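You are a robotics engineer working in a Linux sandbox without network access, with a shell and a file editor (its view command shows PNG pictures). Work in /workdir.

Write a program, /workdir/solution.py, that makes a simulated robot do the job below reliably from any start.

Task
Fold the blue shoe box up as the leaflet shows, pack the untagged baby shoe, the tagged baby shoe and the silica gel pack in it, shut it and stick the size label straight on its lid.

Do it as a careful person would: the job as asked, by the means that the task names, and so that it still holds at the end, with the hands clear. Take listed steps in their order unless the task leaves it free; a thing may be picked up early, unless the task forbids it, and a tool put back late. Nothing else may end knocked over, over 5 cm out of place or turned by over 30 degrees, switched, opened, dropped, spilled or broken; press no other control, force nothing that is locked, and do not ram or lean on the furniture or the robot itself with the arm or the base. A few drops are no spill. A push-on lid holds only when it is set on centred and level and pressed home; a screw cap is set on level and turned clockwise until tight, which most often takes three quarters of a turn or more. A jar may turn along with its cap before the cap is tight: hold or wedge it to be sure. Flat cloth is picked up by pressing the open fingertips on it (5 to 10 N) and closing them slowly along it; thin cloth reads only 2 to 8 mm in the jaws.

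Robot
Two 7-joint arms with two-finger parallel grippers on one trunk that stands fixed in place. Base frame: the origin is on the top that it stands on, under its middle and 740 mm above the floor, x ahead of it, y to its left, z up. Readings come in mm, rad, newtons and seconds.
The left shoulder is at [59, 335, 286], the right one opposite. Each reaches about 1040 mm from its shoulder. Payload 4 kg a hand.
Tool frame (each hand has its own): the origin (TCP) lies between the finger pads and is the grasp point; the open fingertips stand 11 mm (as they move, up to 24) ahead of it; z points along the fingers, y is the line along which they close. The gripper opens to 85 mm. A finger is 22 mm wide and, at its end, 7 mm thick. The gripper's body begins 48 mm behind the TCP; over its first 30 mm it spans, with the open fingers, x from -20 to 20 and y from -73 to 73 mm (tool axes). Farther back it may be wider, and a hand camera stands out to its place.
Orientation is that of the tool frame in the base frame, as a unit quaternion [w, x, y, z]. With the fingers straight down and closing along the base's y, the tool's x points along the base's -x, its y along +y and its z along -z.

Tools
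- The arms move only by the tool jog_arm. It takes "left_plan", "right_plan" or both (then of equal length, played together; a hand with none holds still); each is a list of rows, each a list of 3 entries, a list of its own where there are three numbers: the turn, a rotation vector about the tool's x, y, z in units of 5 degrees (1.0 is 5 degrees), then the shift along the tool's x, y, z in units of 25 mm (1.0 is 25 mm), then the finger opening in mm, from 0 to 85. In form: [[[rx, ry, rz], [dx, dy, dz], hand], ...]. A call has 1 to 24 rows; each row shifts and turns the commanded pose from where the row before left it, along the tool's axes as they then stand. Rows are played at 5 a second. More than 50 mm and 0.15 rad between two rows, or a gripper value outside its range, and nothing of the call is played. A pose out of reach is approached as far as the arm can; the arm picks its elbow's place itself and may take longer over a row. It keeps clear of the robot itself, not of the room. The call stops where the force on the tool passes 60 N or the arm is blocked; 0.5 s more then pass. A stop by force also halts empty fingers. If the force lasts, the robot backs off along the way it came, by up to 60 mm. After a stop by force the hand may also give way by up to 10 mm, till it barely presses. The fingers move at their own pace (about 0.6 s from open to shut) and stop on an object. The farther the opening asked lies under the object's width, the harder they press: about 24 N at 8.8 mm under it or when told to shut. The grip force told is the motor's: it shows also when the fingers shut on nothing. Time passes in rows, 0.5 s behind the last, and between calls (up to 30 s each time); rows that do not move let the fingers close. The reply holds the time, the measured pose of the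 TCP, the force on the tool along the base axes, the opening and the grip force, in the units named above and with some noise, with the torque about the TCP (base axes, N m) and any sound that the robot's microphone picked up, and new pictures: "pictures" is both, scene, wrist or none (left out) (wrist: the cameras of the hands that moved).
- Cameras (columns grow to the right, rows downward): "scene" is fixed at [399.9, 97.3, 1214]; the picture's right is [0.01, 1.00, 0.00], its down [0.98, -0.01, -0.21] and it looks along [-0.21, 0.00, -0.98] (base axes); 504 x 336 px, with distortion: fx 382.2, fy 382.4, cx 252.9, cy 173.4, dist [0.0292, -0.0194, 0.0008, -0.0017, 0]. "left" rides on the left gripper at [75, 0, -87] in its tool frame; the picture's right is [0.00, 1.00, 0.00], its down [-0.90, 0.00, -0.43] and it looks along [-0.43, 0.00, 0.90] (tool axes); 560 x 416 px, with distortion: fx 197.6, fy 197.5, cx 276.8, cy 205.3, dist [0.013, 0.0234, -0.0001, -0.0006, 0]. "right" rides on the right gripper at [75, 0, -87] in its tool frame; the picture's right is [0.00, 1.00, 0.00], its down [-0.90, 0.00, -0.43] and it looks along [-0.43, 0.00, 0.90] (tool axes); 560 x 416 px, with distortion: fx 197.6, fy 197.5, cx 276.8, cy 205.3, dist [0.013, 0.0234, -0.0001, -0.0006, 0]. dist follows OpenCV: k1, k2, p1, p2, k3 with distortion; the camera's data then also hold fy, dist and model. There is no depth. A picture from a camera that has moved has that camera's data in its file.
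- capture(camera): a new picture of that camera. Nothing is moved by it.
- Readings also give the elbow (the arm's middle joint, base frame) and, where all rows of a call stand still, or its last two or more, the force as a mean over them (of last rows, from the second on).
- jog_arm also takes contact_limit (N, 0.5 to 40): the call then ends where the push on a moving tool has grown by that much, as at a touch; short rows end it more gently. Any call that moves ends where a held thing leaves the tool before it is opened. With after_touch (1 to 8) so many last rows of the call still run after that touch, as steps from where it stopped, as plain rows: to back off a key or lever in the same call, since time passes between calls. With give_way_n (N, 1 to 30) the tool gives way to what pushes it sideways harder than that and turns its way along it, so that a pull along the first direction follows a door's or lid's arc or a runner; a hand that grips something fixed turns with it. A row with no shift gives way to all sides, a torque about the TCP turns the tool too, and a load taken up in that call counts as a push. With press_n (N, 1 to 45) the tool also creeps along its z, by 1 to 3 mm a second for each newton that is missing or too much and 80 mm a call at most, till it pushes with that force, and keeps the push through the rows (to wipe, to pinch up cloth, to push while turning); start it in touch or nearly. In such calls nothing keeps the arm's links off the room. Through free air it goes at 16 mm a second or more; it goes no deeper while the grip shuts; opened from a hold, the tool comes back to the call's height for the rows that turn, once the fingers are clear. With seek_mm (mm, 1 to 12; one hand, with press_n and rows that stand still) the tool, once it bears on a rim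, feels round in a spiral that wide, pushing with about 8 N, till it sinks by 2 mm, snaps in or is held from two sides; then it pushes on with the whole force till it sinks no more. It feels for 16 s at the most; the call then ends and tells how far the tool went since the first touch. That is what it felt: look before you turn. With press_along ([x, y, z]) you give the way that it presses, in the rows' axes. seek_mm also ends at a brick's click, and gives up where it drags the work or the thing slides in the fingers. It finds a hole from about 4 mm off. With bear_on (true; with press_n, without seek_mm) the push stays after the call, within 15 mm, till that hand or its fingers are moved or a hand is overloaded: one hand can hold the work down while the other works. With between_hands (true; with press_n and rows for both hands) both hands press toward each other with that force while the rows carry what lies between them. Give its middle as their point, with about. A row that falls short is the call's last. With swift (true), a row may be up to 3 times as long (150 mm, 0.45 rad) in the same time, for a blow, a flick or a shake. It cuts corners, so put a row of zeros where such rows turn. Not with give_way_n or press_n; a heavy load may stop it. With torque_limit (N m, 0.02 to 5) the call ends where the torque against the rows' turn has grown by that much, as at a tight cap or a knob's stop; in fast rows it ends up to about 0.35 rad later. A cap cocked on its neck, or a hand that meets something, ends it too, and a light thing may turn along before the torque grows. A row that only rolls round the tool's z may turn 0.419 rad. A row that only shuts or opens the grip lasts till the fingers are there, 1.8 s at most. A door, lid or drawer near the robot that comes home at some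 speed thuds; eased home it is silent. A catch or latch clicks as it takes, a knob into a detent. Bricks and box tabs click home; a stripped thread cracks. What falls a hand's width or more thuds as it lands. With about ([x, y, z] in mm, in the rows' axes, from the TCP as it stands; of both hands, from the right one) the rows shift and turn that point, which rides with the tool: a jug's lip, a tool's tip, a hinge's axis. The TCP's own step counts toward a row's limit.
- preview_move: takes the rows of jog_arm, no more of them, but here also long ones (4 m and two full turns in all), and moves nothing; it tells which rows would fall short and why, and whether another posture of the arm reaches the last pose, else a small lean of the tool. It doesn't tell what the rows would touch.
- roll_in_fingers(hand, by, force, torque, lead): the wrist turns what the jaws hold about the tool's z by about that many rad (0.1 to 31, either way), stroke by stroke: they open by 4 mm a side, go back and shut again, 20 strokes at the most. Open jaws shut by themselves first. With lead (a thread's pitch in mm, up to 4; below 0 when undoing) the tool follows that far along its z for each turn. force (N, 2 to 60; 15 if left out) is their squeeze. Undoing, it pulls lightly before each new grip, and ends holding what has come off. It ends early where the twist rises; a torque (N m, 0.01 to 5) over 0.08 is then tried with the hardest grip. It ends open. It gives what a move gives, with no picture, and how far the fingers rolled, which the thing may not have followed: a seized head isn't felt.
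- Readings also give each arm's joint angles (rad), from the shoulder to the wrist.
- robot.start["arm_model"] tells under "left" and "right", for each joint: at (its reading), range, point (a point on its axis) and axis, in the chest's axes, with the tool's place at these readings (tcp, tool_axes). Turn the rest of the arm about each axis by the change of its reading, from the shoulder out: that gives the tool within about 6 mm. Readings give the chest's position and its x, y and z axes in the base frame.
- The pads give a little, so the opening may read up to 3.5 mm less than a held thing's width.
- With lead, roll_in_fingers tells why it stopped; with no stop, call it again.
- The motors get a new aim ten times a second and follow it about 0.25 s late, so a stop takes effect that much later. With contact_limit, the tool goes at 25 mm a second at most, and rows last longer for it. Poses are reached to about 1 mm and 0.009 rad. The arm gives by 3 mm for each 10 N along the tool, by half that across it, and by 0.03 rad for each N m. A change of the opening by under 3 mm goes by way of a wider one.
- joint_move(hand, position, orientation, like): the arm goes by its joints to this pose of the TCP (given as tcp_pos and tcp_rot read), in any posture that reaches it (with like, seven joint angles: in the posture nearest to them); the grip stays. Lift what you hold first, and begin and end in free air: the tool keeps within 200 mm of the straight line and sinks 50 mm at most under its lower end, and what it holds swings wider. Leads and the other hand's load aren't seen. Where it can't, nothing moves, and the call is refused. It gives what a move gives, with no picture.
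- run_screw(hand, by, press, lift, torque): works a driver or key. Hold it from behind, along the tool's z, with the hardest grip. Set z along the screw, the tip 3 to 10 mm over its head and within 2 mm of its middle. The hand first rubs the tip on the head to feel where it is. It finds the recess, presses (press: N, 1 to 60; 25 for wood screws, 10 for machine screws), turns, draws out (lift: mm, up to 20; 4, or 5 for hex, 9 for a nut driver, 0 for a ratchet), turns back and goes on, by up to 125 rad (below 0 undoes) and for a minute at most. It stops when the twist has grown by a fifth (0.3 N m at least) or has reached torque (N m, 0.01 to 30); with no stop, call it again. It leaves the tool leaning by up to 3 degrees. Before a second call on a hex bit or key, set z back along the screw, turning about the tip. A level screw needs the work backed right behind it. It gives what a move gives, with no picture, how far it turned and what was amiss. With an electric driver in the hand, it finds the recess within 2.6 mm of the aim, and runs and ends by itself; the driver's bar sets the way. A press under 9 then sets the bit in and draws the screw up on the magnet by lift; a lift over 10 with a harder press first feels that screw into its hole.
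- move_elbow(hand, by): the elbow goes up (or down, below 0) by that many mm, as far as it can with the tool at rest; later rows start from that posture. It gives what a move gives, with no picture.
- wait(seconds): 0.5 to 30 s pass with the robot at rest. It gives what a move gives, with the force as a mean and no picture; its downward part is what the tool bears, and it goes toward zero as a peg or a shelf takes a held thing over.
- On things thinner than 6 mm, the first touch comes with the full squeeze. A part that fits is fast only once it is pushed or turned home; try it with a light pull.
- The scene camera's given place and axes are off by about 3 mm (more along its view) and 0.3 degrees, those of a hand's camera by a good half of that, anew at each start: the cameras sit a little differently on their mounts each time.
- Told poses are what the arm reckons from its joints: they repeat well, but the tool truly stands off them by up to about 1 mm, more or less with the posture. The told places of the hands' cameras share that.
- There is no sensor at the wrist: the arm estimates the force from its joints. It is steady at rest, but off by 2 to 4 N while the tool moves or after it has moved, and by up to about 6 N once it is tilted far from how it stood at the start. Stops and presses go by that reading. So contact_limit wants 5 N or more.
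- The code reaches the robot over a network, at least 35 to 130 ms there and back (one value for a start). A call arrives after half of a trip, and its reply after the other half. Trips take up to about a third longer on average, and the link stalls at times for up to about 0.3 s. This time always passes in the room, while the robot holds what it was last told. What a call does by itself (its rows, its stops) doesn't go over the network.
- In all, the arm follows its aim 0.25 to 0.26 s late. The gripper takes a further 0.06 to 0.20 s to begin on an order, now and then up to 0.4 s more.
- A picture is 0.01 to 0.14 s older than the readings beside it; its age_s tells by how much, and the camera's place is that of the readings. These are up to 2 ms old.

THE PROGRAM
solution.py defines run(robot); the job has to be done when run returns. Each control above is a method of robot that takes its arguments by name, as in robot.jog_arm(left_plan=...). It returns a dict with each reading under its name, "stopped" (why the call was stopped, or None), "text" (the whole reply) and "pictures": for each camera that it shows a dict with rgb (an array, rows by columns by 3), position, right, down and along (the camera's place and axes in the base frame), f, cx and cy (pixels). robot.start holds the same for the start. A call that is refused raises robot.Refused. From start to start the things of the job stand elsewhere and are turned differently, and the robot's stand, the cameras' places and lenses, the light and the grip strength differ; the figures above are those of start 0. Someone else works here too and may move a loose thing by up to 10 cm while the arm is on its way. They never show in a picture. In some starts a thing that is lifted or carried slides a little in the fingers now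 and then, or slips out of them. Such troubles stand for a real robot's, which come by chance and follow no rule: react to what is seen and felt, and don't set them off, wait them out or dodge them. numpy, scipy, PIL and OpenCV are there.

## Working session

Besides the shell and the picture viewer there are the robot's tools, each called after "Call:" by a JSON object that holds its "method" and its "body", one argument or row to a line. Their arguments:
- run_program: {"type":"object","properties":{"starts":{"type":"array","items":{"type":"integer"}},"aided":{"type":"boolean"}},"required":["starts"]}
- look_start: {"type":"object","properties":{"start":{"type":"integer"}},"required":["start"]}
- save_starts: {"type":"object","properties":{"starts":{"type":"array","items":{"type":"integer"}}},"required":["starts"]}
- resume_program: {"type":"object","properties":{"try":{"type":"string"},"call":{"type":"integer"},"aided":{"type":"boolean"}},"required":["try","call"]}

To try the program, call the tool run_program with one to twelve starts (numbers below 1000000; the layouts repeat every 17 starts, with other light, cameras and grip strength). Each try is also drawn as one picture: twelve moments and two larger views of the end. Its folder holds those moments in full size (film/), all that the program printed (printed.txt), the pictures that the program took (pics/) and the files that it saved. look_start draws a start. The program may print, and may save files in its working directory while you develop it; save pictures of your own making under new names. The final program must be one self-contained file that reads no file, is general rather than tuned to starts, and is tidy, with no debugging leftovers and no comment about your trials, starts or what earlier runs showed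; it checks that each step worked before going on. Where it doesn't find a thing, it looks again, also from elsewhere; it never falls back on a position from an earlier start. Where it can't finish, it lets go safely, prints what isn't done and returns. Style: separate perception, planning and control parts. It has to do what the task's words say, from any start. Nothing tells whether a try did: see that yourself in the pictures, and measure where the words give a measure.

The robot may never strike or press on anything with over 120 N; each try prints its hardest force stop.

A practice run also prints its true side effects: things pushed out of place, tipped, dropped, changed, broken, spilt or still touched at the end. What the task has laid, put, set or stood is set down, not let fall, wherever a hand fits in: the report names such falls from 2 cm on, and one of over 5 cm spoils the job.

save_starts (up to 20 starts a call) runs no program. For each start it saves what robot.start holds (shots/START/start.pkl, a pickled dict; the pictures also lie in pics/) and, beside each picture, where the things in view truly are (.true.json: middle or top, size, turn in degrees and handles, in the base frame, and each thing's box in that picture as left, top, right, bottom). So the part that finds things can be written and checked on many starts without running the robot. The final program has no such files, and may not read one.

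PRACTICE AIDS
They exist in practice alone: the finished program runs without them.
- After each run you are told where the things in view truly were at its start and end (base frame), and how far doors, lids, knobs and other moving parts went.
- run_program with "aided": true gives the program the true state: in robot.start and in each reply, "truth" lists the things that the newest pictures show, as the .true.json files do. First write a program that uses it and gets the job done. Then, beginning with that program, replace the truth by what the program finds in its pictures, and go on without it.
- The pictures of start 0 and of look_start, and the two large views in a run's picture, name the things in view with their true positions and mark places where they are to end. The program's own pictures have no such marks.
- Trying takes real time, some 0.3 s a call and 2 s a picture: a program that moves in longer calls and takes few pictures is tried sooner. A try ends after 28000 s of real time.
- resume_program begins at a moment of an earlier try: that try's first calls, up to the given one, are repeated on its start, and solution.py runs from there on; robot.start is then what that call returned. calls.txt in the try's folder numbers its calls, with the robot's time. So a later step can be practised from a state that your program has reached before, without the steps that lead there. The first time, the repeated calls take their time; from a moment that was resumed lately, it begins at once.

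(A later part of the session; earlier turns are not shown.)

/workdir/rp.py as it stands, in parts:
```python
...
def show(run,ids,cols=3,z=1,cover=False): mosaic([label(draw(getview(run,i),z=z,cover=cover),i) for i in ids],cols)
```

```bash
cd /workdir; sed -n '/^def flap_script/,$p' p/c2_scripts.py; grep -H "INBOX" runs/069*/log.txt | cut -c1-260; cat dev/addon.py | head -150
```

```text
def flap_script(slant=LID_OPEN):
    """The lid's flap is pinched at its corner and folded far over."""
    def held(fold, width=0, **pace):
        turn = lean(FRONT, slant + fold)
        corner = LID_CREASE + lean(FRONT, slant) @ (0, 0, 129) + turn @ (60, 0, 36)
        return tips_at(corner, turn @ lean(OUT, 45) @ down(OUT), 0, **pace)._replace(width=width)

    def wall(z, width, **pace):
        return tips_at((-WALL_MIDDLE, -2 - (z - 54) * 0.47, z), lean(FRONT, 25) @ UPRIGHT, width, **pace)

    return Script({'start': [held(0, 50).drawn_back(90)], 'pinch': [held(0, 50, step=20), held(0, rows=3)],
                   'fold': [*map(held, (*range(8, 105, 8), *[108] * 6))],
                   'leave': [*map(held, (96, 84, 72, 60)), held(58, 30, rows=3), held(58, 30).drawn_back(80)]},
                  {'start': [wall(120, 23)], 'pinch': [wall(54, 23, step=20), wall(54, 0, rows=3)],
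                   'leave': [wall(54, 23, rows=3), wall(120, 23)]})


def wing_script(slant=LID_OPEN):
    """A wing is folded in and carries the lid forward until it dips inside the side wall."""
    def held(lid, fold, width=0, **pace):
        tip = lean(FRONT, lid)
        turn = tip @ spin(-fold)
        return tips_at(LID_CREASE + tip @ (97, 0, 0) + turn @ (54, 0, 72), turn @ lean(OUT, 22) @ down(OUT), 0,
                       **pace)._replace(width=width)

    loose = held(40, 92, 20, rows=3)
    aside = loose.drawn_back(55).shifted((70, 0, 30))
    return Script({'start': [held(slant, 0, 40).drawn_back(70)],
                   'pinch': [held(slant, 0, 40, step=20), held(slant, 0, rows=4)],
                   'fold': [held(slant, fold) for fold in (*range(7, 92, 7), 97, 97)],
                   'lower': [held(lid, np.interp(lid, [30, 42], [96, 92])) for lid in (*np.arange(slant + 8, 27, 7), 30, 35, 40)],
                   'leave': [loose, loose.drawn_back(45), aside._replace(R=lean(FRONT, 40) @ spin(-92) @ lean(OUT, 5) @ down(OUT))]})


def lid_script():
    """One finger on the lid and one on the flap fold the flap under; the lid is lowered so and pushed shut."""
    def astride(lid, fold, width=None, tilt=None, **pace):
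        crease = Crease((20, 0), BACK, 0, OUT)
        _, v, z = LID_CREASE + lean(FRONT, lid) @ (0, 1.5, 129 - 47)
        return crease.finger(v, z, 90 - lid - fold / 2 if tilt is None else -tilt,
                             94 * cos(fold / 2) + 3 * sin(fold / 2) if width is None else width, **pace)

    def on_lid(z, **pace):
        return tips_at((0, -45, z), UPRIGHT, 85, **pace)

    return Script({'start': [tips_at((170, -40, 290), lean(FRONT, 10) @ down(-20), 85), astride(41, 57, 85).drawn_back(70)],
                   'take': [astride(41, 57, 85).drawn_back(1, step=15)],
                   'fold': [*(astride(42, fold) for fold in (62, 68, 75, 82, 90)),
                            *(astride(44, fold) for fold in (98, 106, 113, 120, 125, 125))],
                   'lower': [astride(lid, 125) for lid in (48, 52, 56, 59, 62, 64)],
                   'tuck': [astride(lid, 0, width, tilt, rows=rows) for lid, width, tilt, rows in (
                       (66, 49, 30, 1), (67.5, 52, 25, 2), (68.5, 56, 20, 1), (69, 62, 17, 2), (70, 74, 16, 1), (71, 85, 16, 3))],
                   'again': [astride(lid, 0, 85, tilt) for lid, tilt in ((64, 10), (56, 0), (48, -10), (44, -15))],
                   'push': [astride(lid, 0, 85, 16) for lid in (74, 77, 80, 84, 88, 90, 92, 92)],
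                   'leave': [astride(90, 0, 85, 16).drawn_back(60), on_lid(140)],
                   'press': [on_lid(84), on_lid(72, step=4), on_lid(72, rows=8), on_lid(100, step=10), on_lid(160)]})
runs/069_start102/log.txt:  INBOX untag [23.6 27.5 89. ] z[3.0, 65.0] tilt0
runs/069_start102/log.txt:  INBOX untag [22.7 32.4 91. ] z[3.0, 65.0] tilt0 tagge [ 23.1 -27.4  92. ] z[3.0, 65.0] tilt0
runs/069_start102/log.txt:  INBOX untag [22.7 32.4 91. ] z[3.0, 65.0] tilt0 tagge [ 23.1 -27.4  92. ] z[3.0, 65.0] tilt0 silic [ -76.4   -4.3 -180. ] z[3.0, 28.0] tilt0
runs/069_start103/log.txt:  INBOX untag [-20.9 -26.7 -90. ] z[3.0, 65.0] tilt0
runs/069_start103/log.txt:  INBOX untag [-20.5 -29.7 -88. ] z[3.0, 65.0] tilt0 tagge [-22.5  27.5 -88. ] z[3.0, 65.0] tilt0
runs/069_start103/log.txt:  INBOX untag [-20.5 -29.7 -88. ] z[3.0, 65.0] tilt0 tagge [-22.5  27.5 -88. ] z[3.0, 65.0] tilt0 silic [ 66.7  -1.9 -90. ] z[3.0, 28.0] tilt0
runs/069_start103/log.txt:  INBOX untag [-19.8 -27.6 -88. ] z[3.0, 65.0] tilt0 tagge [-22.   31.6 -88. ] z[3.0, 65.0] tilt0 silic [ 68.5   0.3 -90. ] z[3.0, 28.0] tilt0
runs/069_start103/log.txt:  INBOX untag [-19.8 -27.6 -88. ] z[3.0, 65.0] tilt0 tagge [-22.   31.6 -88. ] z[3.0, 65.0] tilt0 silic [ 68.5   0.3 -90. ] z[3.0, 28.0] tilt0 size  [20.8 -5.5  0. ] z[74.0, 77.0] tilt2
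runs/069_start104/log.txt:  INBOX untag [-20.5  28.  -89. ] z[3.0, 65.0] tilt0
runs/069_start104/log.txt:  INBOX untag [-20.9  31.1 -92. ] z[3.0, 65.0] tilt0 tagge [-22.5 -29.5 -92. ] z[3.0, 65.0] tilt0
runs/069_start104/log.txt:  INBOX untag [-20.9  31.1 -92. ] z[3.0, 65.0] tilt0 tagge [-22.5 -29.5 -92. ] z[3.0, 65.0] tilt0 silic [ 66.6  -2.6 -91. ] z[3.0, 28.0] tilt0
runs/069_start104/log.txt:  INBOX untag [-21.3  31.7 -92. ] z[3.0, 65.0] tilt0 tagge [-22.6 -33.9 -92. ] z[3.0, 65.0] tilt0 silic [ 67.9  -5.7 -91. ] z[3.0, 28.0] tilt0
runs/069_start104/log.txt:  INBOX untag [-21.3  31.7 -92. ] z[3.0, 65.0] tilt0 tagge [-22.6 -33.9 -92. ] z[3.0, 65.0] tilt0 silic [ 67.9  -5.7 -91. ] z[3.0, 28.0] tilt0 size  [20.9 -2.3  0. ] z[74.0, 77.0] tilt2
runs/069_start107/log.txt:  INBOX untag [-24.3  28.2 -88. ] z[3.0, 65.0] tilt0
runs/069_start107/log.txt:  INBOX untag [-23.8  31.3 -90. ] z[3.0, 65.0] tilt0 tagge [-25.4 -28.8 -91. ] z[3.0, 65.0] tilt0
runs/069_start107/log.txt:  INBOX untag [-23.9  32.9 -91. ] z[3.0, 65.0] tilt0 tagge [-26.  -27.1 -92. ] z[3.0, 65.0] tilt0 silic [  70.    -0.4 -180. ] z[3.0, 28.0] tilt0
runs/069_start107/log.txt:  INBOX untag [-25.   32.2 -90. ] z[3.0, 65.0] tilt0 tagge [-26.2 -30.  -92. ] z[3.0, 65.0] tilt0 silic [  70.4   -1.8 -180. ] z[3.0, 28.0] tilt0
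runs/069_start107/log.txt:  INBOX untag [-25.9  32.  -90. ] z[3.0, 65.0] tilt0 tagge [-27.2 -30.2 -92. ] z[3.0, 65.0] tilt0 silic [  69.4   -2.  -180. ] z[3.0, 28.0] tilt0 size  [20.4 -6.5  1. ] z[73.0, 77.0] tilt2
runs/069_start110/log.txt:  INBOX untag [22.6 27.3 89. ] z[3.0, 65.0] tilt0
runs/069_start110/log.txt:  INBOX untag [23.2 29.5 89. ] z[3.0, 65.0] tilt0 tagge [ 22.6 -30.5  92. ] z[3.0, 65.0] tilt0
runs/069_start110/log.txt:  INBOX untag [23.2 29.5 89. ] z[3.0, 65.0] tilt0 tagge [ 22.6 -30.5  92. ] z[3.0, 65.0] tilt0 silic [ -72.5   -3.6 -180. ] z[3.0, 28.0] tilt0
runs/069_start110/log.txt:  INBOX untag [22.6 29.9 90. ] z[3.0, 65.0] tilt0 tagge [ 22.3 -31.9  93. ] z[3.0, 65.0] tilt0 silic [ -73.    -5.5 -180. ] z[3.0, 28.0] tilt0
runs/069_start110/log.txt:  INBOX untag [22.6 29.9 90. ] z[3.0, 65.0] tilt0 tagge [ 22.3 -31.9  93. ] z[3.0, 65.0] tilt0 silic [ -73.    -5.5 -180. ] z[3.0, 28.0] tilt0 size  [20.  -4.9  0. ] z[73.0, 77.0] tilt2
runs/069_start111/log.txt:  INBOX untag [-24.1 -27.2 -93. ] z[3.0, 65.0] tilt0
runs/069_start111/log.txt:  INBOX untag [-24.4 -29.2 -91. ] z[3.0, 65.0] tilt0 tagge [-24.2  29.7 -89. ] z[3.0, 65.0] tilt0
runs/069_start111/log.txt:  INBOX untag [-24.4 -29.2 -91. ] z[3.0, 65.0] tilt0 tagge [-24.2  29.7 -89. ] z[3.0, 65.0] tilt0 silic [ 62.6  -1.9 -91. ] z[3.0, 28.0] tilt0
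runs/069_start111/log.txt:  INBOX untag [-24.2 -31.6 -91. ] z[3.0, 65.0] tilt0 tagge [-24.6  30.2 -89. ] z[3.0, 65.0] tilt0 silic [ 64.2  -4.1 -91. ] z[3.0, 28.0] tilt0
runs/069_start111/log.txt:  INBOX untag [-23.7 -32.  -90. ] z[3.0, 65.0] tilt0 tagge [-25.1  29.8 -88. ] z[3.0, 65.0] tilt0 silic [ 64.2  -3.  -90. ] z[3.0, 28.0] tilt0 size  [20.8 -2.9  1. ] z[74.0, 77.0] tilt2
runs/069_start112/log.txt:  INBOX untag [23.3 28.4 88. ] z[3.0, 65.0] tilt0
runs/069_start112/log.txt:  INBOX untag [23.  32.5 89. ] z[3.0, 65.0] tilt0 tagge [ 25.6 -27.9  92. ] z[3.0, 65.0] tilt0
runs/069_start112/log.txt:  INBOX untag [23.  32.5 89. ] z[3.0, 65.0] tilt0 tagge [ 25.6 -27.9  92. ] z[3.0, 65.0] tilt0 silic [-69.2  -1.  -90. ] z[3.0, 28.0] tilt0
runs/069_start112/log.txt:  INBOX untag [24.2 33.3 89. ] z[3.0, 65.0] tilt0 tagge [ 26.2 -30.   92. ] z[3.0, 65.0] tilt0 silic [-69.6  -3.  -90. ] z[3.0, 28.0] tilt0
runs/069_start112/log.txt:  INBOX untag [24.2 33.3 89. ] z[3.0, 65.0] tilt0 tagge [ 26.2 -30.   92. ] z[3.0, 65.0] tilt0 silic [-69.6  -3.  -90. ] z[3.0, 28.0] tilt0 size  [22.5 -5.   1. ] z[74.0, 77.0] tilt2
runs/069_start113/log.txt:  INBOX untag [ 21.3 -29.1  90. ] z[3.0, 65.0] tilt0
runs/069_start113/log.txt:  INBOX untag [ 21.1 -30.1  89. ] z[3.0, 65.0] tilt0 tagge [23.3 28.4 88. ] z[3.0, 65.0] tilt0
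runs/069_start113/log.txt:  INBOX untag [ 21.1 -30.1  89. ] z[3.0, 65.0] tilt0 tagge [23.3 28.4 88. ] z[3.0, 65.0] tilt0 silic [-65.1  -0.7  90. ] z[3.0, 28.0] tilt0
runs/069_start113/log.txt:  INBOX untag [ 21.8 -34.8  90. ] z[3.0, 65.0] tilt0 tagge [23.6 27.6 88. ] z[3.0, 65.0] tilt0 silic [-66.7  -5.6  90. ] z[3.0, 28.0] tilt0
runs/069_start113/log.txt:  INBOX untag [ 21.8 -34.8  90. ] z[3.0, 65.0] tilt0 tagge [23.6 27.6 88. ] z[3.0, 65.0] tilt0 silic [-66.7  -5.6  90. ] z[3.0, 28.0] tilt0 size  [23.9 -2.8  1. ] z[74.0, 78.0] tilt2
runs/069_start114/log.txt:  INBOX untag [-22.2 -29.3 -91. ] z[3.0, 65.0] tilt0
runs/069_start114/log.txt:  INBOX untag [-23.1 -30.5 -91. ] z[3.0, 65.0] tilt0 tagge [-23.3  28.4 -88. ] z[3.0, 65.0] tilt0
runs/069_start114/log.txt:  INBOX untag [-23.1 -30.5 -91. ] z[3.0, 65.0] tilt0 tagge [-23.3  28.4 -88. ] z[3.0, 65.0] tilt0 silic [ 67.3  -1.3 -89. ] z[3.0, 28.0] tilt0
runs/069_start114/log.txt:  INBOX untag [-22.4 -34.4 -91. ] z[3.0, 65.0] tilt0 tagge [-25.3  28.  -88. ] z[3.0, 65.0] tilt0 silic [ 68.8  -4.1 -89. ] z[3.0, 28.0] tilt0
runs/069_start114/log.txt:  INBOX untag [-25.7 -33.  -91. ] z[3.0, 65.0] tilt0 tagge [-28.6  29.5 -88. ] z[3.0, 65.0] tilt0 silic [ 65.5  -2.7 -89. ] z[3.0, 28.0] tilt0 size  [20.1 -4.6  0. ] z[74.0, 77.0] tilt2
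runs/069_start115/log.txt:  INBOX untag [-23.1  30.5 -88. ] z[3.0, 65.0] tilt0
runs/069_start115/log.txt:  INBOX untag [-22.5  33.4 -89. ] z[3.0, 65.0] tilt0 tagge [-22.1 -27.6 -92. ] z[3.0, 65.0] tilt0
runs/069_start115/log.txt:  INBOX untag [-22.5  33.4 -89. ] z[3.0, 65.0] tilt0 tagge [-22.1 -27.6 -92. ] z[3.0, 65.0] tilt0 silic [ 66.7  -1.6 -90. ] z[3.0, 28.0] tilt0
runs/069_start115/log.txt:  INBOX untag [-23.5  33.6 -90. ] z[3.0, 65.0] tilt0 tagge [-22.8 -31.5 -92. ] z[3.0, 65.0] tilt0 silic [ 66.   -5.6 -90. ] z[3.0, 28.0] tilt0
runs/069_start115/log.txt:  INBOX untag [-23.5  33.6 -90. ] z[3.0, 65.0] tilt0 tagge [-22.8 -31.5 -92. ] z[3.0, 65.0] tilt0 silic [ 66.   -5.6 -90. ] z[3.0, 28.0] tilt0 size  [21.7 -3.8  1. ] z[74.0, 77.0] tilt2
runs/069_start116/log.txt:  INBOX untag [-23.5  29.4 -88. ] z[3.0, 65.0] tilt0
runs/069_start116/log.txt:  INBOX untag [-22.4  34.6 -91. ] z[3.0, 65.0] tilt0 tagge [-23.8 -26.5 -92. ] z[3.0, 65.0] tilt0
runs/069_start116/log.txt:  INBOX untag [-22.4  34.6 -91. ] z[3.0, 65.0] tilt0 tagge [-23.8 -26.5 -92. ] z[3.0, 65.0] tilt0 silic [ 67.9   0.8 -90. ] z[3.0, 28.0] tilt0
runs/069_start116/log.txt:  INBOX untag [-24.2  33.3 -91. ] z[3.0, 65.0] tilt0 tagge [-25.  -30.8 -92. ] z[3.0, 65.0] tilt0 silic [ 69.6  -3.  -89. ] z[3.0, 28.0] tilt0
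runs/069_start116/log.txt:  INBOX untag [-24.2  33.3 -91. ] z[3.0, 65.0] tilt0 tagge [-25.  -30.8 -92. ] z[3.0, 65.0] tilt0 silic [ 69.6  -3.  -89. ] z[3.0, 28.0] tilt0 size  [21.9 -3.2  1. ] z[74.0, 78.0] tilt2
runs/069_start118/log.txt:  INBOX untag [-22.8 -26.4 -91. ] z[3.0, 65.0] tilt0
runs/069_start118/log.txt:  INBOX untag [-23.1 -30.5 -91. ] z[3.0, 65.0] tilt0 tagge [-23.8  31.3 -88. ] z[3.0, 65.0] tilt0
runs/069_start118/log.txt:  INBOX untag [-23.1 -30.5 -91. ] z[3.0, 65.0] tilt0 tagge [-23.8  31.3 -88. ] z[3.0, 65.0] tilt0 silic [69.1 -0.  92. ] z[3.0, 28.0] tilt0
runs/069_start118/log.txt:  INBOX untag [-23. -34. -91.] z[3.0, 65.0] tilt0 tagge [-24.1  30.6 -88. ] z[3.0, 65.0] tilt0 silic [71.3 -2.9 92. ] z[3.0, 28.0] tilt0
runs/069_start118/log.txt:  INBOX untag [-23. -34. -91.] z[3.0, 65.0] tilt0 tagge [-24.1  30.6 -88. ] z[3.0, 65.0] tilt0 silic [71.3 -2.9 92. ] z[3.0, 28.0] tilt0 size  [22.1 -5.6  0. ] z[74.0, 77.0] tilt2

# ---------------- development only ----------------
import pickle, time, traceback, base64, zlib
np.set_printoptions(precision=1, suppress=True, linewidth=220)
class D:
    log=None; T={}; seen=[]; n=0; pics=0; looks=[]; cell=None; t=0
def LOG(*a): print(*a, file=D.log, flush=True)
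TN={UNTAGGED:'untagged baby shoe',TAGGED:'tagged baby shoe',GEL:'silica gel pack',LABEL:'size label'}
TF=lambda t:Frame(t['centre'][0],t['centre'][1],t['yaw'])
def ERR(F,T,per=360): return vec(*T.local(F.origin)[:2],(F.yaw-T.yaw+per/2)%per-per/2)
def AB(k): return k if isinstance(k,str) else ('r' if k[1]>0 else 'l')+''.join(w[0] for w in k[0].split())
def true_angles():
    a={}
    for k in D.seen:
        t=D.T[k]
        if 'now' in t and k.startswith('blue shoe box '):
            w=k[14:].split(); s={'left':-1,'right':1}.get(w[0]); r=' '.join(w[1:] if s else w)
            name={'outer wall':'outer','inner wall':'inner','wall top':'top','front wall':'front','back wall':'back'}.get(r,r)
            name='wing' if 'wing' in name or 'dust' in name or (s and 'flap' in name) else 'flap' if 'flap' in name else name
            a[(name,s) if s else name]=t['now']
    return a
class Proxy:
    def __init__(s,r): s.r=r; s.start=r.start; s.Refused=r.Refused; s.note(r.start)
    def note(s,r):
        if r.get('truth'):
            D.seen=list({*(D.seen if s.__dict__.get('last')=='capture' else []),*(t['name'] for t in r['truth'])})
            for t in r['truth']: D.T[t['name']]=t
    def __getattr__(s,name):
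        def call(**k):
            D.n+=1; r=getattr(s.r,name)(**k); s.note(r); s.last=name; D.t=r.get('time_s',D.t)
            if name=='capture': D.pics+=1
            if name=='preview_move':
                if 'short' in r['text']: LOG('   ?',D.n,r['text'][:170].replace('\n',' '))
                return r
            extra=[l for l in r['text'].split('\n') if not l.startswith(('left_','right_','chest','time_s','left joints','right joints','stops so far'))]
            if extra and name!='capture': LOG('   !',D.n,extra)
            return r
        return call
def wrapm(cls,name):
    def deco(f):
        old=getattr(cls,name); setattr(cls,name,lambda self,*a,**k:f(old,self,*a,**k))
    return deco
@wrapm(Arms,'play')
def _(old,s,paths,*a,**k):
    who=[f for f in traceback.extract_stack() if f.name not in ('_','<lambda>','play','move','work','hold','_move','_travel','fly','travel','approach','travel_alone','both','come_to_dab')][-1]
    trav=any(f.name in('travel','come_to_dab','carry_over_slot') for f in traceback.extract_stack())
    for h,path in paths.items():
        m=reach_margin(h,*stacked(path)); r=np.abs(arm_posture(h,*stacked(path))[2])
        if m.min()<-3 or r.max()>172: LOG('  TIGHT',who.name,'travel'*trav,h,'reach %.0f at %d/%d'%(m.min(),m.argmin(),len(m)),path[m.argmin()].p.round(),vec(*arm_posture(h,path[m.argmin()].p,path[m.argmin()].R)).round(),'roll %.0f at %d'%(r.max(),r.argmax()))
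    try: return old(s,paths,*a,**k)
    finally:
        B=spin(D.cell.box.yaw if D.cell.box else 0)
        LOG(' %d t%.0f %s%s %d'%(D.n,D.t,who.name,'>' if trav else '',max(map(len,paths.values()))),*['%s %s'%(h[0],s.told[h].p.round()) +' r%.0f j%.1f/%.1f el%.0f'%(s.roll(h),s.reading[h+'_joint angles'][0]-s.heading(h,s.told[h]),s.reading[h+'_joint angles'][2],norm(s.elbow(h)-model_elbow(h,s.told[h]))) if trav else '%s e%s F%s w%.1f r%.0f'%(h[0],s.lag(h)@B,(s.force(h)@B).round(),s.width(h),s.roll(h)) for h in paths])
@wrapm(Arms,'true_up')
def _(old,s,h):
    b=s.told[h]; old(s,h); a=s.told[h]
    if a.apart(b)>0.01: LOG('  TRUE',h,a.p-b.p,'%.2f'%np.degrees(Rotation.from_matrix(a.R@b.R.T).magnitude()))
def model_elbow(h,w): a,b=wrist_and_forearm(h,w.p,w.R); return SHOULDER[h]+a-b*FOREARM
@wrapm(Arms,'unwind')
def _(old,s,h,g):
    j=np.round(s.reading[h+'_joint angles'],1); old(s,h,g); LOG('  UNWIND',h,who(),j,np.round(s.reading[h+'_joint angles'],1))
_lies=lies_in_box
def lies_in_box(name,frame,view):
    ok=_lies(name,frame,view); T=D.T.get(TN[name]); LOG('  PACKED#%d'%(len(D.looks)-1),name,ok,T and ERR(TF(T),frame,180 if name==GEL else 360)); return ok
@wrapm(Eyes,'view')
def _(old,s,camera,picture=None):
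    v=old(s,camera,picture); c=D.cell
    D.looks.append(dict(camera=camera,index=D.pics if picture is None else 0,call=D.n,cover=[np.float32(p) for p in robot_shape(s.arms,camera)],cast=s.casts.get(camera,0),mounts=dict(s.mounts),
        box=c.box and tuple(c.box),folds=dict(c.folds),things={k:tuple(f) for k,f in c.things.items()},packed={k:tuple(f) for k,f in c.packed.items()},truth=copy.deepcopy(D.T),angles=true_angles(),way=tuple(s.arms.measured(camera,s.arms.width(camera))) if camera in HANDS else None))
    return v
_fit=fit
def fit(*a,**k):
    D.fit=_fit(*a,**k); return D.fit
@wrapm(Cell,'look_at_box')
def _(old,s,doubts={},cameras=HANDS,**kw):
    doubts=doubts or {}; before=s.box; t=time.process_time(); first=len(D.looks); prior=dict(s.folds)
    try: d=old(s,doubts,cameras,**kw)
    except Trouble:
        if not ASSIST: raise
        d={**{k:0 for k in CREASE_PLAY},**s.folds}; LOG('  LOST')
    D.looks[first].update(doubts=doubts,count=len(D.looks)-first,prior=prior)
    T=D.T.get('blue shoe box'); A=true_angles(); e=ERR(s.box,TF(T)) if T else vec(0,0,0)
    LOG('  LOOK#%d %s moved%s err%s%s q%.2f n%d %.1fs'%(first,who(),ERR(s.box,before),e,'' if 'blue shoe box' in D.seen else '(old)',D.fit.quality,D.fit.support,time.process_time()-t),
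        *['%s%s=%.0f/%s'%(AB(k),'?'*(k in doubts),v,'%.0f'%A[k] if k in A else '-') for k,v in d.items() if k in doubts or abs(v)>8 or abs(A.get(k,0))>8], 'tilt%s'%T['tilt'] if T and T['tilt'] else '')
    if ASSIST and T:
        if 'blue shoe box' in D.seen and (norm(e[:2])>3 or abs(e[2])>2): s.box=TF(T); LOG('  ASSIST frame')
        for k in doubts:
            if k in A and abs(A[k]-d[k])>12: d[k]=s.folds[k]=A[k]; LOG('  ASSIST',AB(k))
    return d
def who(): return [f for f in traceback.extract_stack() if f.name not in ('_','<lambda>','who')][-1].name
@wrapm(Cell,'recognise')
def _(old,s,name,views,near):
    ok=old(s,name,views,near); T=D.T.get(TN[name])
    LOG('  SEE#%d'%(len(D.looks)-1),name,ok,ok and (vec(*s.things[name]),T and ERR(s.things[name],TF(T),180 if name==GEL else 360)),T and (T['centre'],T['yaw'],T['tilt']))
    return ok
@wrapm(Cell,'look_at_front_ear')
def _(old,s,hand,side,doubts={}):
    a=old(s,hand,side,doubts); LOG('  EAR',a,true_angles().get(('front ear',side))); return a
@wrapm(Cell,'expect_unmoved')
def _(old,s,name,hand):
    T=D.T.get(TN[name])
    try: old(s,name,hand)
    finally: T=D.T.get(TN[name]); LOG('  NEAR#%d'%(len(D.looks)-1),name,'q%.2f n%d'%(D.fit.quality,D.fit.support),ERR(D.fit.frame,s.things[name]),T and ERR(TF(T),s.things[name],180 if name==GEL else 360))
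@wrapm(Cell,'look_at_label')
def _(old,s,hand,frame,hold):
    try: r=old(s,hand,frame,hold)
    except Slipped: LOG('  HELD LABEL lost'); raise
    T=D.T.get('size label'); LOG('  HELD#%d'%(len(D.looks)-2),vec(*r),'q%.2f n%d'%(D.fit.quality,D.fit.support),D.fit.details['slope'],T and (ERR(TF(T),frame),T['centre'],T['tilt'])); return r
@wrapm(Cell,'let_go')
def _(old,s,*a):
    import sys; LOG('  TROUBLE',repr(sys.exc_info()[1]),[f.name for f in traceback.extract_tb(sys.exc_info()[2])][1:])
    s.eyes.views((*HANDS,'scene')); LOG('  state#%d'%(len(D.looks)-3),{AB(k):round(v) for k,v in true_angles().items() if abs(v)>4})
    if not RETRY: raise KeyboardInterrupt
    return old(s,*a)
def logged(name):
    old=globals()[name]
    def f(*a,**k):
        t=time.process_time(); r=old(*a,**k); LOG('  PLAN',name,FMT[name](r),'%.0fs'%(time.process_time()-t)); return r
    globals()[name]=f
FMT={'choose_place':lambda r:(r[0].side,r[1] and vec(*r[1][-1])),'choose_packing':str,'choose_clearing':lambda r:(r[0],{k:o for k,o in r[1].items() if o.action or not o.frame}),'choose_spot':lambda g:(g.cost,g.hand,g.slot),'choose_label_hold':lambda r:(r[0][:],r[1][:],r[2].yaw),'pushers':lambda r:[(h,p['press'][-1].p) for h,p in r.items()]}
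for _n in FMT: logged(_n)
def state(job):
    c=job.cell
    return dict(n=D.n,told={h:tuple(w) for h,w in c.arms.told.items()},casts=c.eyes.casts,mounts=c.eyes.mounts,box=c.box and tuple(c.box),folds=c.folds,things={k:tuple(f) for k,f in c.things.items()},packed={k:tuple(f) for k,f in c.packed.items()},
        table=c.table and (c.table.edges,[np.int16(np.minimum(g,250)) for g in c.table.gaps]),job={k:tuple(v) if isinstance(v,Frame) else v for k,v in job.__dict__.items() if k not in('robot','cell')},T=D.T)
def restore(job,d):
    c=job.cell; D.n=d['n']; D.T=d['T']; c.arms.told={h:Way(*w) for h,w in d['told'].items()}; c.eyes.casts.update(d['casts']); c.eyes.mounts.update(d['mounts'])
    c.box=d['box'] and Frame(*d['box']); c.folds=d['folds']; c.things={k:Frame(*f) for k,f in d['things'].items()}; job.__dict__.update(d['job']); c.packed={k:Frame(*f) for k,f in d['packed'].items()}
    job.packing_place=Frame(*(job.packing_place or d['box'] or (0,0,0)))
    if d['table']: c.table=TableMap.__new__(TableMap); c.table.edges=d['table'][0]; c.table.gaps=[g*1. for g in d['table'][1]]
def run(robot):
    D.log=open('log.txt','w'); robot=Proxy(robot); job=Job(robot); D.cell=job.cell; steps=job.steps()
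    if STATE: restore(job,pickle.loads(zlib.decompress(base64.b64decode(STATE))))
    try:
        for i,(name,step) in list(enumerate(steps))[FIRST:LAST+1]:
            open('state%d.z'%i,'wb').write(zlib.compress(pickle.dumps(state(job)))); LOG('== %d %s call %d t%.0f'%(i,name,D.n,D.t))
            try: step()
            except (Trouble,robot.Refused) as e:
                print('stopped in',i,name,repr(e)); job.cell.let_go(); return
            T=D.T.get('blue shoe box')
            if T and i==0: LOG('  blank',ERR(job.cell.box,TF(T)),vec(*job.cell.eyes.casts.values())*100)
            if T and i>5: LOG('  INBOX',*['%s %s z%s tilt%s'%(n[:5],ERR(TF(D.T[t]),TF(T)),D.T[t]['foot_top_z'],D.T[t]['tilt']) for n,t in TN.items() if t in D.T and norm(ERR(TF(D.T[t]),TF(T))[:2])<150])
        open('state%d.z'%(LAST+1),'wb').write(zlib.compress(pickle.dumps(state(job)))); LOG('== END call %d t%.0f'%(D.n,D.t)); print('end')
    except KeyboardInterrupt: print('stopped',i,name)
    except Exception: LOG(traceback.format_exc()); print('crash',i,traceback.format_exc()[-300:])
    finally: open('looks.z','wb').write(zlib.compress(pickle.dumps(D.looks)))
```

```bash
cd /workdir; for f in runs/06[3-9]*/log.txt; do echo -n "$f: "; grep -v "^   ? " $f | sed -n '/== 9/,/== 10/p' | grep "LOOK.*shut_lid" | grep -o "lid?\?=[0-9]*/[0-9-]* flap?\?=[0-9]*/[0-9-]*" | tr '\n' '|'; echo; done
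```

```text
runs/063_start18/log.txt: 
runs/063_start27/log.txt: lid?=72/72 flap?=96/99|lid=92/94 flap=87/-|lid?=94/95 flap=87/-|
runs/063_start28/log.txt: lid?=73/73 flap?=95/98|lid=90/94 flap=86/85|lid?=94/96 flap=87/-|
runs/063_start30/log.txt: lid?=72/73 flap?=97/100|lid=92/94 flap=87/-|lid?=94/95 flap=87/-|
runs/063_start31/log.txt: 
runs/063_start36/log.txt: lid?=72/72 flap?=95/99|lid=92/94 flap=87/-|lid?=94/96 flap=87/-|
runs/063_start37/log.txt: lid?=70/70 flap?=100/99|lid=92/92 flap=87/-|lid?=94/96 flap=87/-|
runs/063_start38/log.txt: lid?=71/71 flap?=97/100|lid=92/94 flap=87/86|lid?=94/96 flap=87/-|
runs/063_start51/log.txt: lid?=71/72 flap?=97/99|lid=90/94 flap=86/-|lid?=94/95 flap=87/-|
runs/063_start58/log.txt: lid?=71/72 flap?=96/99|lid=91/94 flap=86/-|lid?=94/96 flap=87/-|
runs/063_start60/log.txt: lid?=73/73 flap?=96/99|lid=91/94 flap=86/-|lid?=94/95 flap=87/-|
runs/063_start84/log.txt: lid?=69/70 flap?=97/99|lid=91/92 flap=86/87|lid?=94/95 flap=87/-|
runs/064_start18/log.txt: 
runs/064_start31/log.txt: 
runs/064_start35/log.txt: 
runs/064_start39/log.txt: lid?=72/73 flap?=97/99|lid=91/93 flap=86/86|lid?=94/96 flap=87/-|
runs/064_start40/log.txt: lid?=70/72 flap?=98/100|lid=90/94 flap=86/-|lid?=93/95 flap=87/-|
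runs/064_start42/log.txt: lid?=70/71 flap?=97/100|lid=92/94 flap=87/86|lid?=94/95 flap=87/-|
runs/064_start44/log.txt: lid?=69/71 flap?=97/100|lid=90/92 flap=85/87|lid?=94/95 flap=87/84|
runs/064_start45/log.txt: lid?=69/70 flap?=98/100|lid=92/93 flap=87/-|lid?=94/95 flap=87/-|
runs/064_start46/log.txt: lid?=74/74 flap?=98/93|lid=92/95 flap=87/83|lid?=87/98 flap=82/-|
runs/064_start47/log.txt: lid?=70/71 flap?=97/99|lid=92/94 flap=87/85|lid?=94/96 flap=87/83|
runs/064_start48/log.txt: 
runs/064_start66/log.txt: lid?=72/72 flap?=100/99|lid=92/94 flap=87/-|lid?=93/96 flap=87/-|
runs/065_start18/log.txt: 
runs/066_start18/log.txt: 
runs/067_start52/log.txt: lid?=71/72 flap?=100/99|lid=88/94 flap=87/-|lid?=93/96 flap=87/-|
runs/067_start53/log.txt: 
runs/067_start54/log.txt: lid?=70/70 flap?=97/101|lid=92/92 flap=87/-|lid?=94/94 flap=87/-|
runs/067_start55/log.txt: lid?=71/71 flap?=97/100|lid=91/92 flap=86/-|lid?=94/95 flap=87/-|
runs/067_start56/log.txt: lid?=72/73 flap?=96/98|lid=92/79 flap=87/96|lid?=94/96 flap=87/-|
runs/067_start57/log.txt: lid?=71/72 flap?=97/99|lid=92/94 flap=87/-|lid?=94/96 flap=87/-|
runs/067_start65/log.txt: lid?=71/72 flap?=97/99|lid=92/94 flap=87/86|lid?=94/96 flap=87/84|
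runs/067_start68/log.txt: 
runs/067_start69/log.txt: 
runs/067_start75/log.txt: lid?=70/70 flap?=97/99|lid=90/92 flap=86/-|lid?=94/94 flap=87/-|
runs/067_start82/log.txt: 
runs/067_start83/log.txt: lid?=70/71 flap?=97/101|lid=92/93 flap=87/-|lid?=94/95 flap=87/-|
runs/068_start0/log.txt: 
runs/069_start102/log.txt: lid?=71/71 flap?=96/100|lid=91/78 flap=86/98|
runs/069_start103/log.txt: lid?=72/72 flap?=97/99|lid=91/94 flap=86/86|lid?=94/96 flap=87/83|
runs/069_start104/log.txt: lid?=72/72 flap?=96/100|lid=92/94 flap=87/-|lid?=94/95 flap=87/-|
runs/069_start107/log.txt: lid?=74/73 flap?=99/98|lid=93/94 flap=87/-|lid?=94/96 flap=87/-|
runs/069_start110/log.txt: lid?=71/71 flap?=98/98|lid=92/94 flap=87/-|lid?=94/96 flap=87/-|
runs/069_start111/log.txt: lid?=73/73 flap?=96/99|lid=91/94 flap=86/-|lid?=94/96 flap=87/-|
runs/069_start112/log.txt: lid?=70/70 flap?=97/100|lid=93/93 flap=87/-|lid?=95/95 flap=87/-|
runs/069_start113/log.txt: lid?=71/71 flap?=97/101|lid=91/92 flap=86/-|lid?=94/94 flap=87/-|
runs/069_start114/log.txt: lid?=71/72 flap?=96/100|lid=92/94 flap=87/-|lid?=94/96 flap=87/-|
runs/069_start115/log.txt: lid?=70/71 flap?=97/100|lid=92/93 flap=87/-|lid?=94/95 flap=87/-|
runs/069_start116/log.txt: lid?=68/70 flap?=99/101|lid=92/92 flap=87/88|lid?=94/94 flap=87/85|
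runs/069_start118/log.txt: lid?=72/72 flap?=95/100|lid=93/94 flap=87/-|lid?=95/96 flap=87/-|
```

```bash
cd /workdir; grep -v "^   ? " runs/067_start56/log.txt | sed -n '/== 9/,/== 10/p' | cut -c1-200 | tail -22; echo; grep -v "^   ? " runs/069_start110/log.txt | sed -n '/== 9/,/== 10/p' | cut -c1-200 | tail -22; cat rp.py; python -c "
import rp
rp.show('069_start102',[78,79,80,81,82,83],3)
"
```

```text
 233 t487 shut_lid 23 l e[ 0.4 -2.   2.4] F[ 3. -4.  5.] w3.1 r31 r e[ 0.4  0.5 -0.6] F[-1.  2. -5.] w3.1 r-35
 234 t490 shut_lid 7 l e[-0.1 -0.5 -0. ] F[ 0. -0. -1.] w19.9 r26
 235 t494 shut_lid 20 l e[ 0.2 -0.2 -0.2] F[2. 0. 1.] w85.2 r123
  TIGHT shut_lid  right reach -33 at 4/8 [384.  20. 130.] [699. 118. -32.] roll 32 at 4
 236 t497 shut_lid 8 r e[ 0.5 -0.   0.5] F[ 1.  0. -1.] w19.9 r-39
 239 t506 set_backstop 27 r e[ 1.9 -0.3  1. ] F[-0.  2.  0.] w0.0 r9
 241 t512 shut_lid 27 l e[-0.6  0.9  1.7] F[1. 2. 4.] w85.2 r84
  LOOK#77 shut_lid moved[ 3.4 -3.5  0.5] err[-0.6 -1.2 -0.1] q0.97 n765 0.4s front=90/89 back=86/85 lid?=72/73 flap?=96/98 rfe=90/90 rbe=89/- rw=89/89 ro=90/- rt=89/86 ri=90/93 lfe=88/- lbe=90/90 lw=8
 244 t518 shut_lid 22 l e[-0.5  0.   0. ] F[ 2. -0.  0.] w84.7 r17
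 245 t519 shut_lid 4 r e[1.7 0.1 1.1] F[ 0.  1. -0.] w0.0 r10
 247 t523 begin_afresh> 14 l [400. 600. 330.] r-36 j-2.4/-1.6 el210
  UNWIND left begin_afresh [-3.1 -0.6 -1.6  1.4 -0.7  1.7  0.6] [-0.6  0.3  0.1  1.4 -0.   1.4  0. ]
 251 t537 begin_afresh> 22 r [ 400. -600.  330.] r37 j-2.4/-1.6 el216
  UNWIND right begin_afresh [-3.1 -0.7 -1.6  1.4 -0.7  1.7  0.6] [-0.6  0.3  0.1  1.4 -0.   1.4  0. ]
 254 t548 view_box> 15 l [339. 278. 241.] r11 j-0.3/-0.2 el4 r [344. -42. 241.] r-10 j-0.3/-0.5 el48
  LOOK#79 shut_lid moved[  3.6 -10.2  -0.3] err[-0.8 -0.3 -0.4] q0.94 n612 0.4s front=90/- back=86/- lid=92/79 flap=87/96 rfe=90/- rbe=90/90 rw=89/89 ro=90/90 rt=90/86 ri=90/93 lfe=88/- lbe=87/- lw=89
 258 t551 shut_lid> 5 l [366. 122. 171.] r44 j-0.3/-0.4 el42
 259 t555 shut_lid 18 l e[-0.5  0.1  2.7] F[ 2.  0. -0.] w84.7 r43
 260 t557 view_box> 6 l [350. 281. 241.] r55 j-0.1/-0.1 el3 r [353. -38. 241.] r-9 j-0.3/-0.5 el51
  LOOK#81 shut_lid moved[2.  3.2 0.5] err[ 1.2 -2.1  0.1] q1.00 n542 0.4s front=90/- back=84/- lid?=94/96 flap=87/- rfe=87/- rbe=90/90 rw=89/88 ro=89/90 rt=90/85 ri=90/95 lfe=90/- lbe=90/- lw=89/89 lo
  INBOX untag [-23.4  33.4 -91. ] z[3.0, 65.0] tilt0 tagge [-24.5 -29.6 -92. ] z[3.0, 65.0] tilt0 silic [  76.    -1.3 -179. ] z[3.0, 28.0] tilt0
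== 10 stick the label on call 262 t557

  TIGHT shut_lid  left reach -10 at 3/7 [384. 199. 130.] [622. 112.   4.] roll 4 at 3
 229 t468 shut_lid 7 l e[-1.5 -0.  -0.2] F[ 1. -0. -1.] w20.0 r12
 230 t473 shut_lid 20 l e[-1.7  0.3  0. ] F[-1. -1.  0.] w85.2 r168
 231 t475 shut_lid 8 r e[-1.2 -0.3 -1.5] F[-2. -1. -1.] w20.0 r-61
 234 t484 set_backstop 29 r e[-0.3 -0.2 -1.7] F[-0.  3.  2.] w0.0 r-26
 236 t491 shut_lid 27 l e[-1.5  0.9  1.9] F[1. 1. 5.] w85.2 r134
  LOOK#74 shut_lid moved[-0.4 -3.6  0.9] err[-0.1  0.8  0.1] q0.98 n537 0.6s front=89/89 back=86/86 lid?=71/71 flap?=98/98 rfe=90/90 rbe=91/- rw=89/89 ro=90/- rt=90/82 ri=90/98 lfe=90/- lbe=90/90 lw=8
 239 t497 shut_lid 22 l e[-2.   0.7  0.3] F[ 2. -2. -1.] w85.2 r74
 240 t498 shut_lid 4 r e[-0.3 -0.7 -1.1] F[-0.  0. -1.] w0.0 r-27
 243 t508 begin_afresh> 32 r [ 400. -600.  330.] r-28 j-0.7/-1.2 el152
  TRUE right [-1.4 -0.5 -1.9] 0.00
  UNWIND right begin_afresh [-1.4  0.5 -1.2  1.4  0.5  1.5 -0.5] [-0.6  0.3  0.1  1.4 -0.   1.4  0. ]
 246 t516 view_box> 15 l [352. 271. 241.] r81 j-1.2/-1.4 el119 r [302. -45. 241.] r-14 j-0.4/-0.5 el47
  TRUE left [-0.1 -1.4  0.2] 0.00
  TRUE right [ 1.2  0.2 -0.6] 0.00
  LOOK#76 shut_lid moved[ 0.3 -3.8  0.2] err[ 0.8 -0.9  0.3] q0.98 n514 0.5s front=89/- back=84/- lid=92/94 flap=87/- rfe=89/- rbe=90/90 rw=89/89 ro=89/90 rt=90/81 ri=90/98 lfe=90/- lbe=90/- lw=89/89 
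 250 t519 shut_lid> 7 l [345. 111. 171.] r71 j-0.9/-1.3 el204
 251 t524 shut_lid 18 l e[-0.1  1.1  0.1] F[-1. -2. -2.] w85.2 r72
 252 t526 view_box> 7 l [355. 271. 241.] r80 j-1.2/-1.4 el122 r [306. -45. 241.] r-13 j-0.4/-0.5 el47
  LOOK#78 shut_lid moved[-0.3  0.1 -0. ] err[ 0.5 -0.8  0.3] q0.99 n500 0.4s front=88/- back=84/- lid?=94/96 flap=87/- rfe=90/- rbe=90/90 rw=89/89 ro=89/90 rt=90/81 ri=90/99 lfe=90/- lbe=90/- lw=89/89
  INBOX untag [22.6 29.9 90. ] z[3.0, 65.0] tilt0 tagge [ 22.3 -31.9  93. ] z[3.0, 65.0] tilt0 silic [ -73.    -5.5 -180. ] z[3.0, 28.0] tilt0
== 10 stick the label on call 254 t526
from ptest import *
import zlib,functools
exec(open('/workdir/p/d2_cell.py').read())
@functools.lru_cache(8)
def looks(run): return pickle.loads(zlib.decompress(open(f'/workdir/runs/{run}/looks.z','rb').read()))
def getview(run,i,final=False):
    L=looks(run); d=L[i]; files=sorted(glob.glob(f'/workdir/runs/{run}/pics/*.png'),key=lambda f:int(os.path.basename(f).split('_')[0])); n0=sum('/000_' in f for f in files)
    f=f"/workdir/runs/{run}/pics/000_{d['camera']}.png" if d['index']==0 else files[n0+d['index']-1]
    assert f.endswith(d['camera']+'.png'),(f,d['camera'])
    c=tools.load(f); e=[x for x in L if x['camera']==d['camera']][-1] if final else d
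    v=View(d['camera'],c,e['cast'],dict(e['mounts']),[p*1. for p in d['cover']]); v.d=d
    v.rgb=cv2.undistort(c['rgb'],np.array([[c['f'],0,c['cx']],[0,c['fy'],c['cy']],[0,0,1]]),c['dist']); return v
def cls(v,c):
    w=copy.copy(v); w.rgb=np.uint8(np.clip(v.colour[c]*100+128+40*np.sign(v.colour[c]),0,255))[...,None].repeat(3,2); return w
def err(F,T,per=360): return vec(*T.local(F.origin)[:2],(F.yaw-T.yaw+per/2)%per-per/2).round(1)
def label(im,t): cv2.putText(im,str(t),(5,18),0,.6,(255,255,0),2); return im
def show(run,ids,cols=3,z=1,cover=False): mosaic([label(draw(getview(run,i),z=z,cover=cover),i) for i in ids],cols)
```

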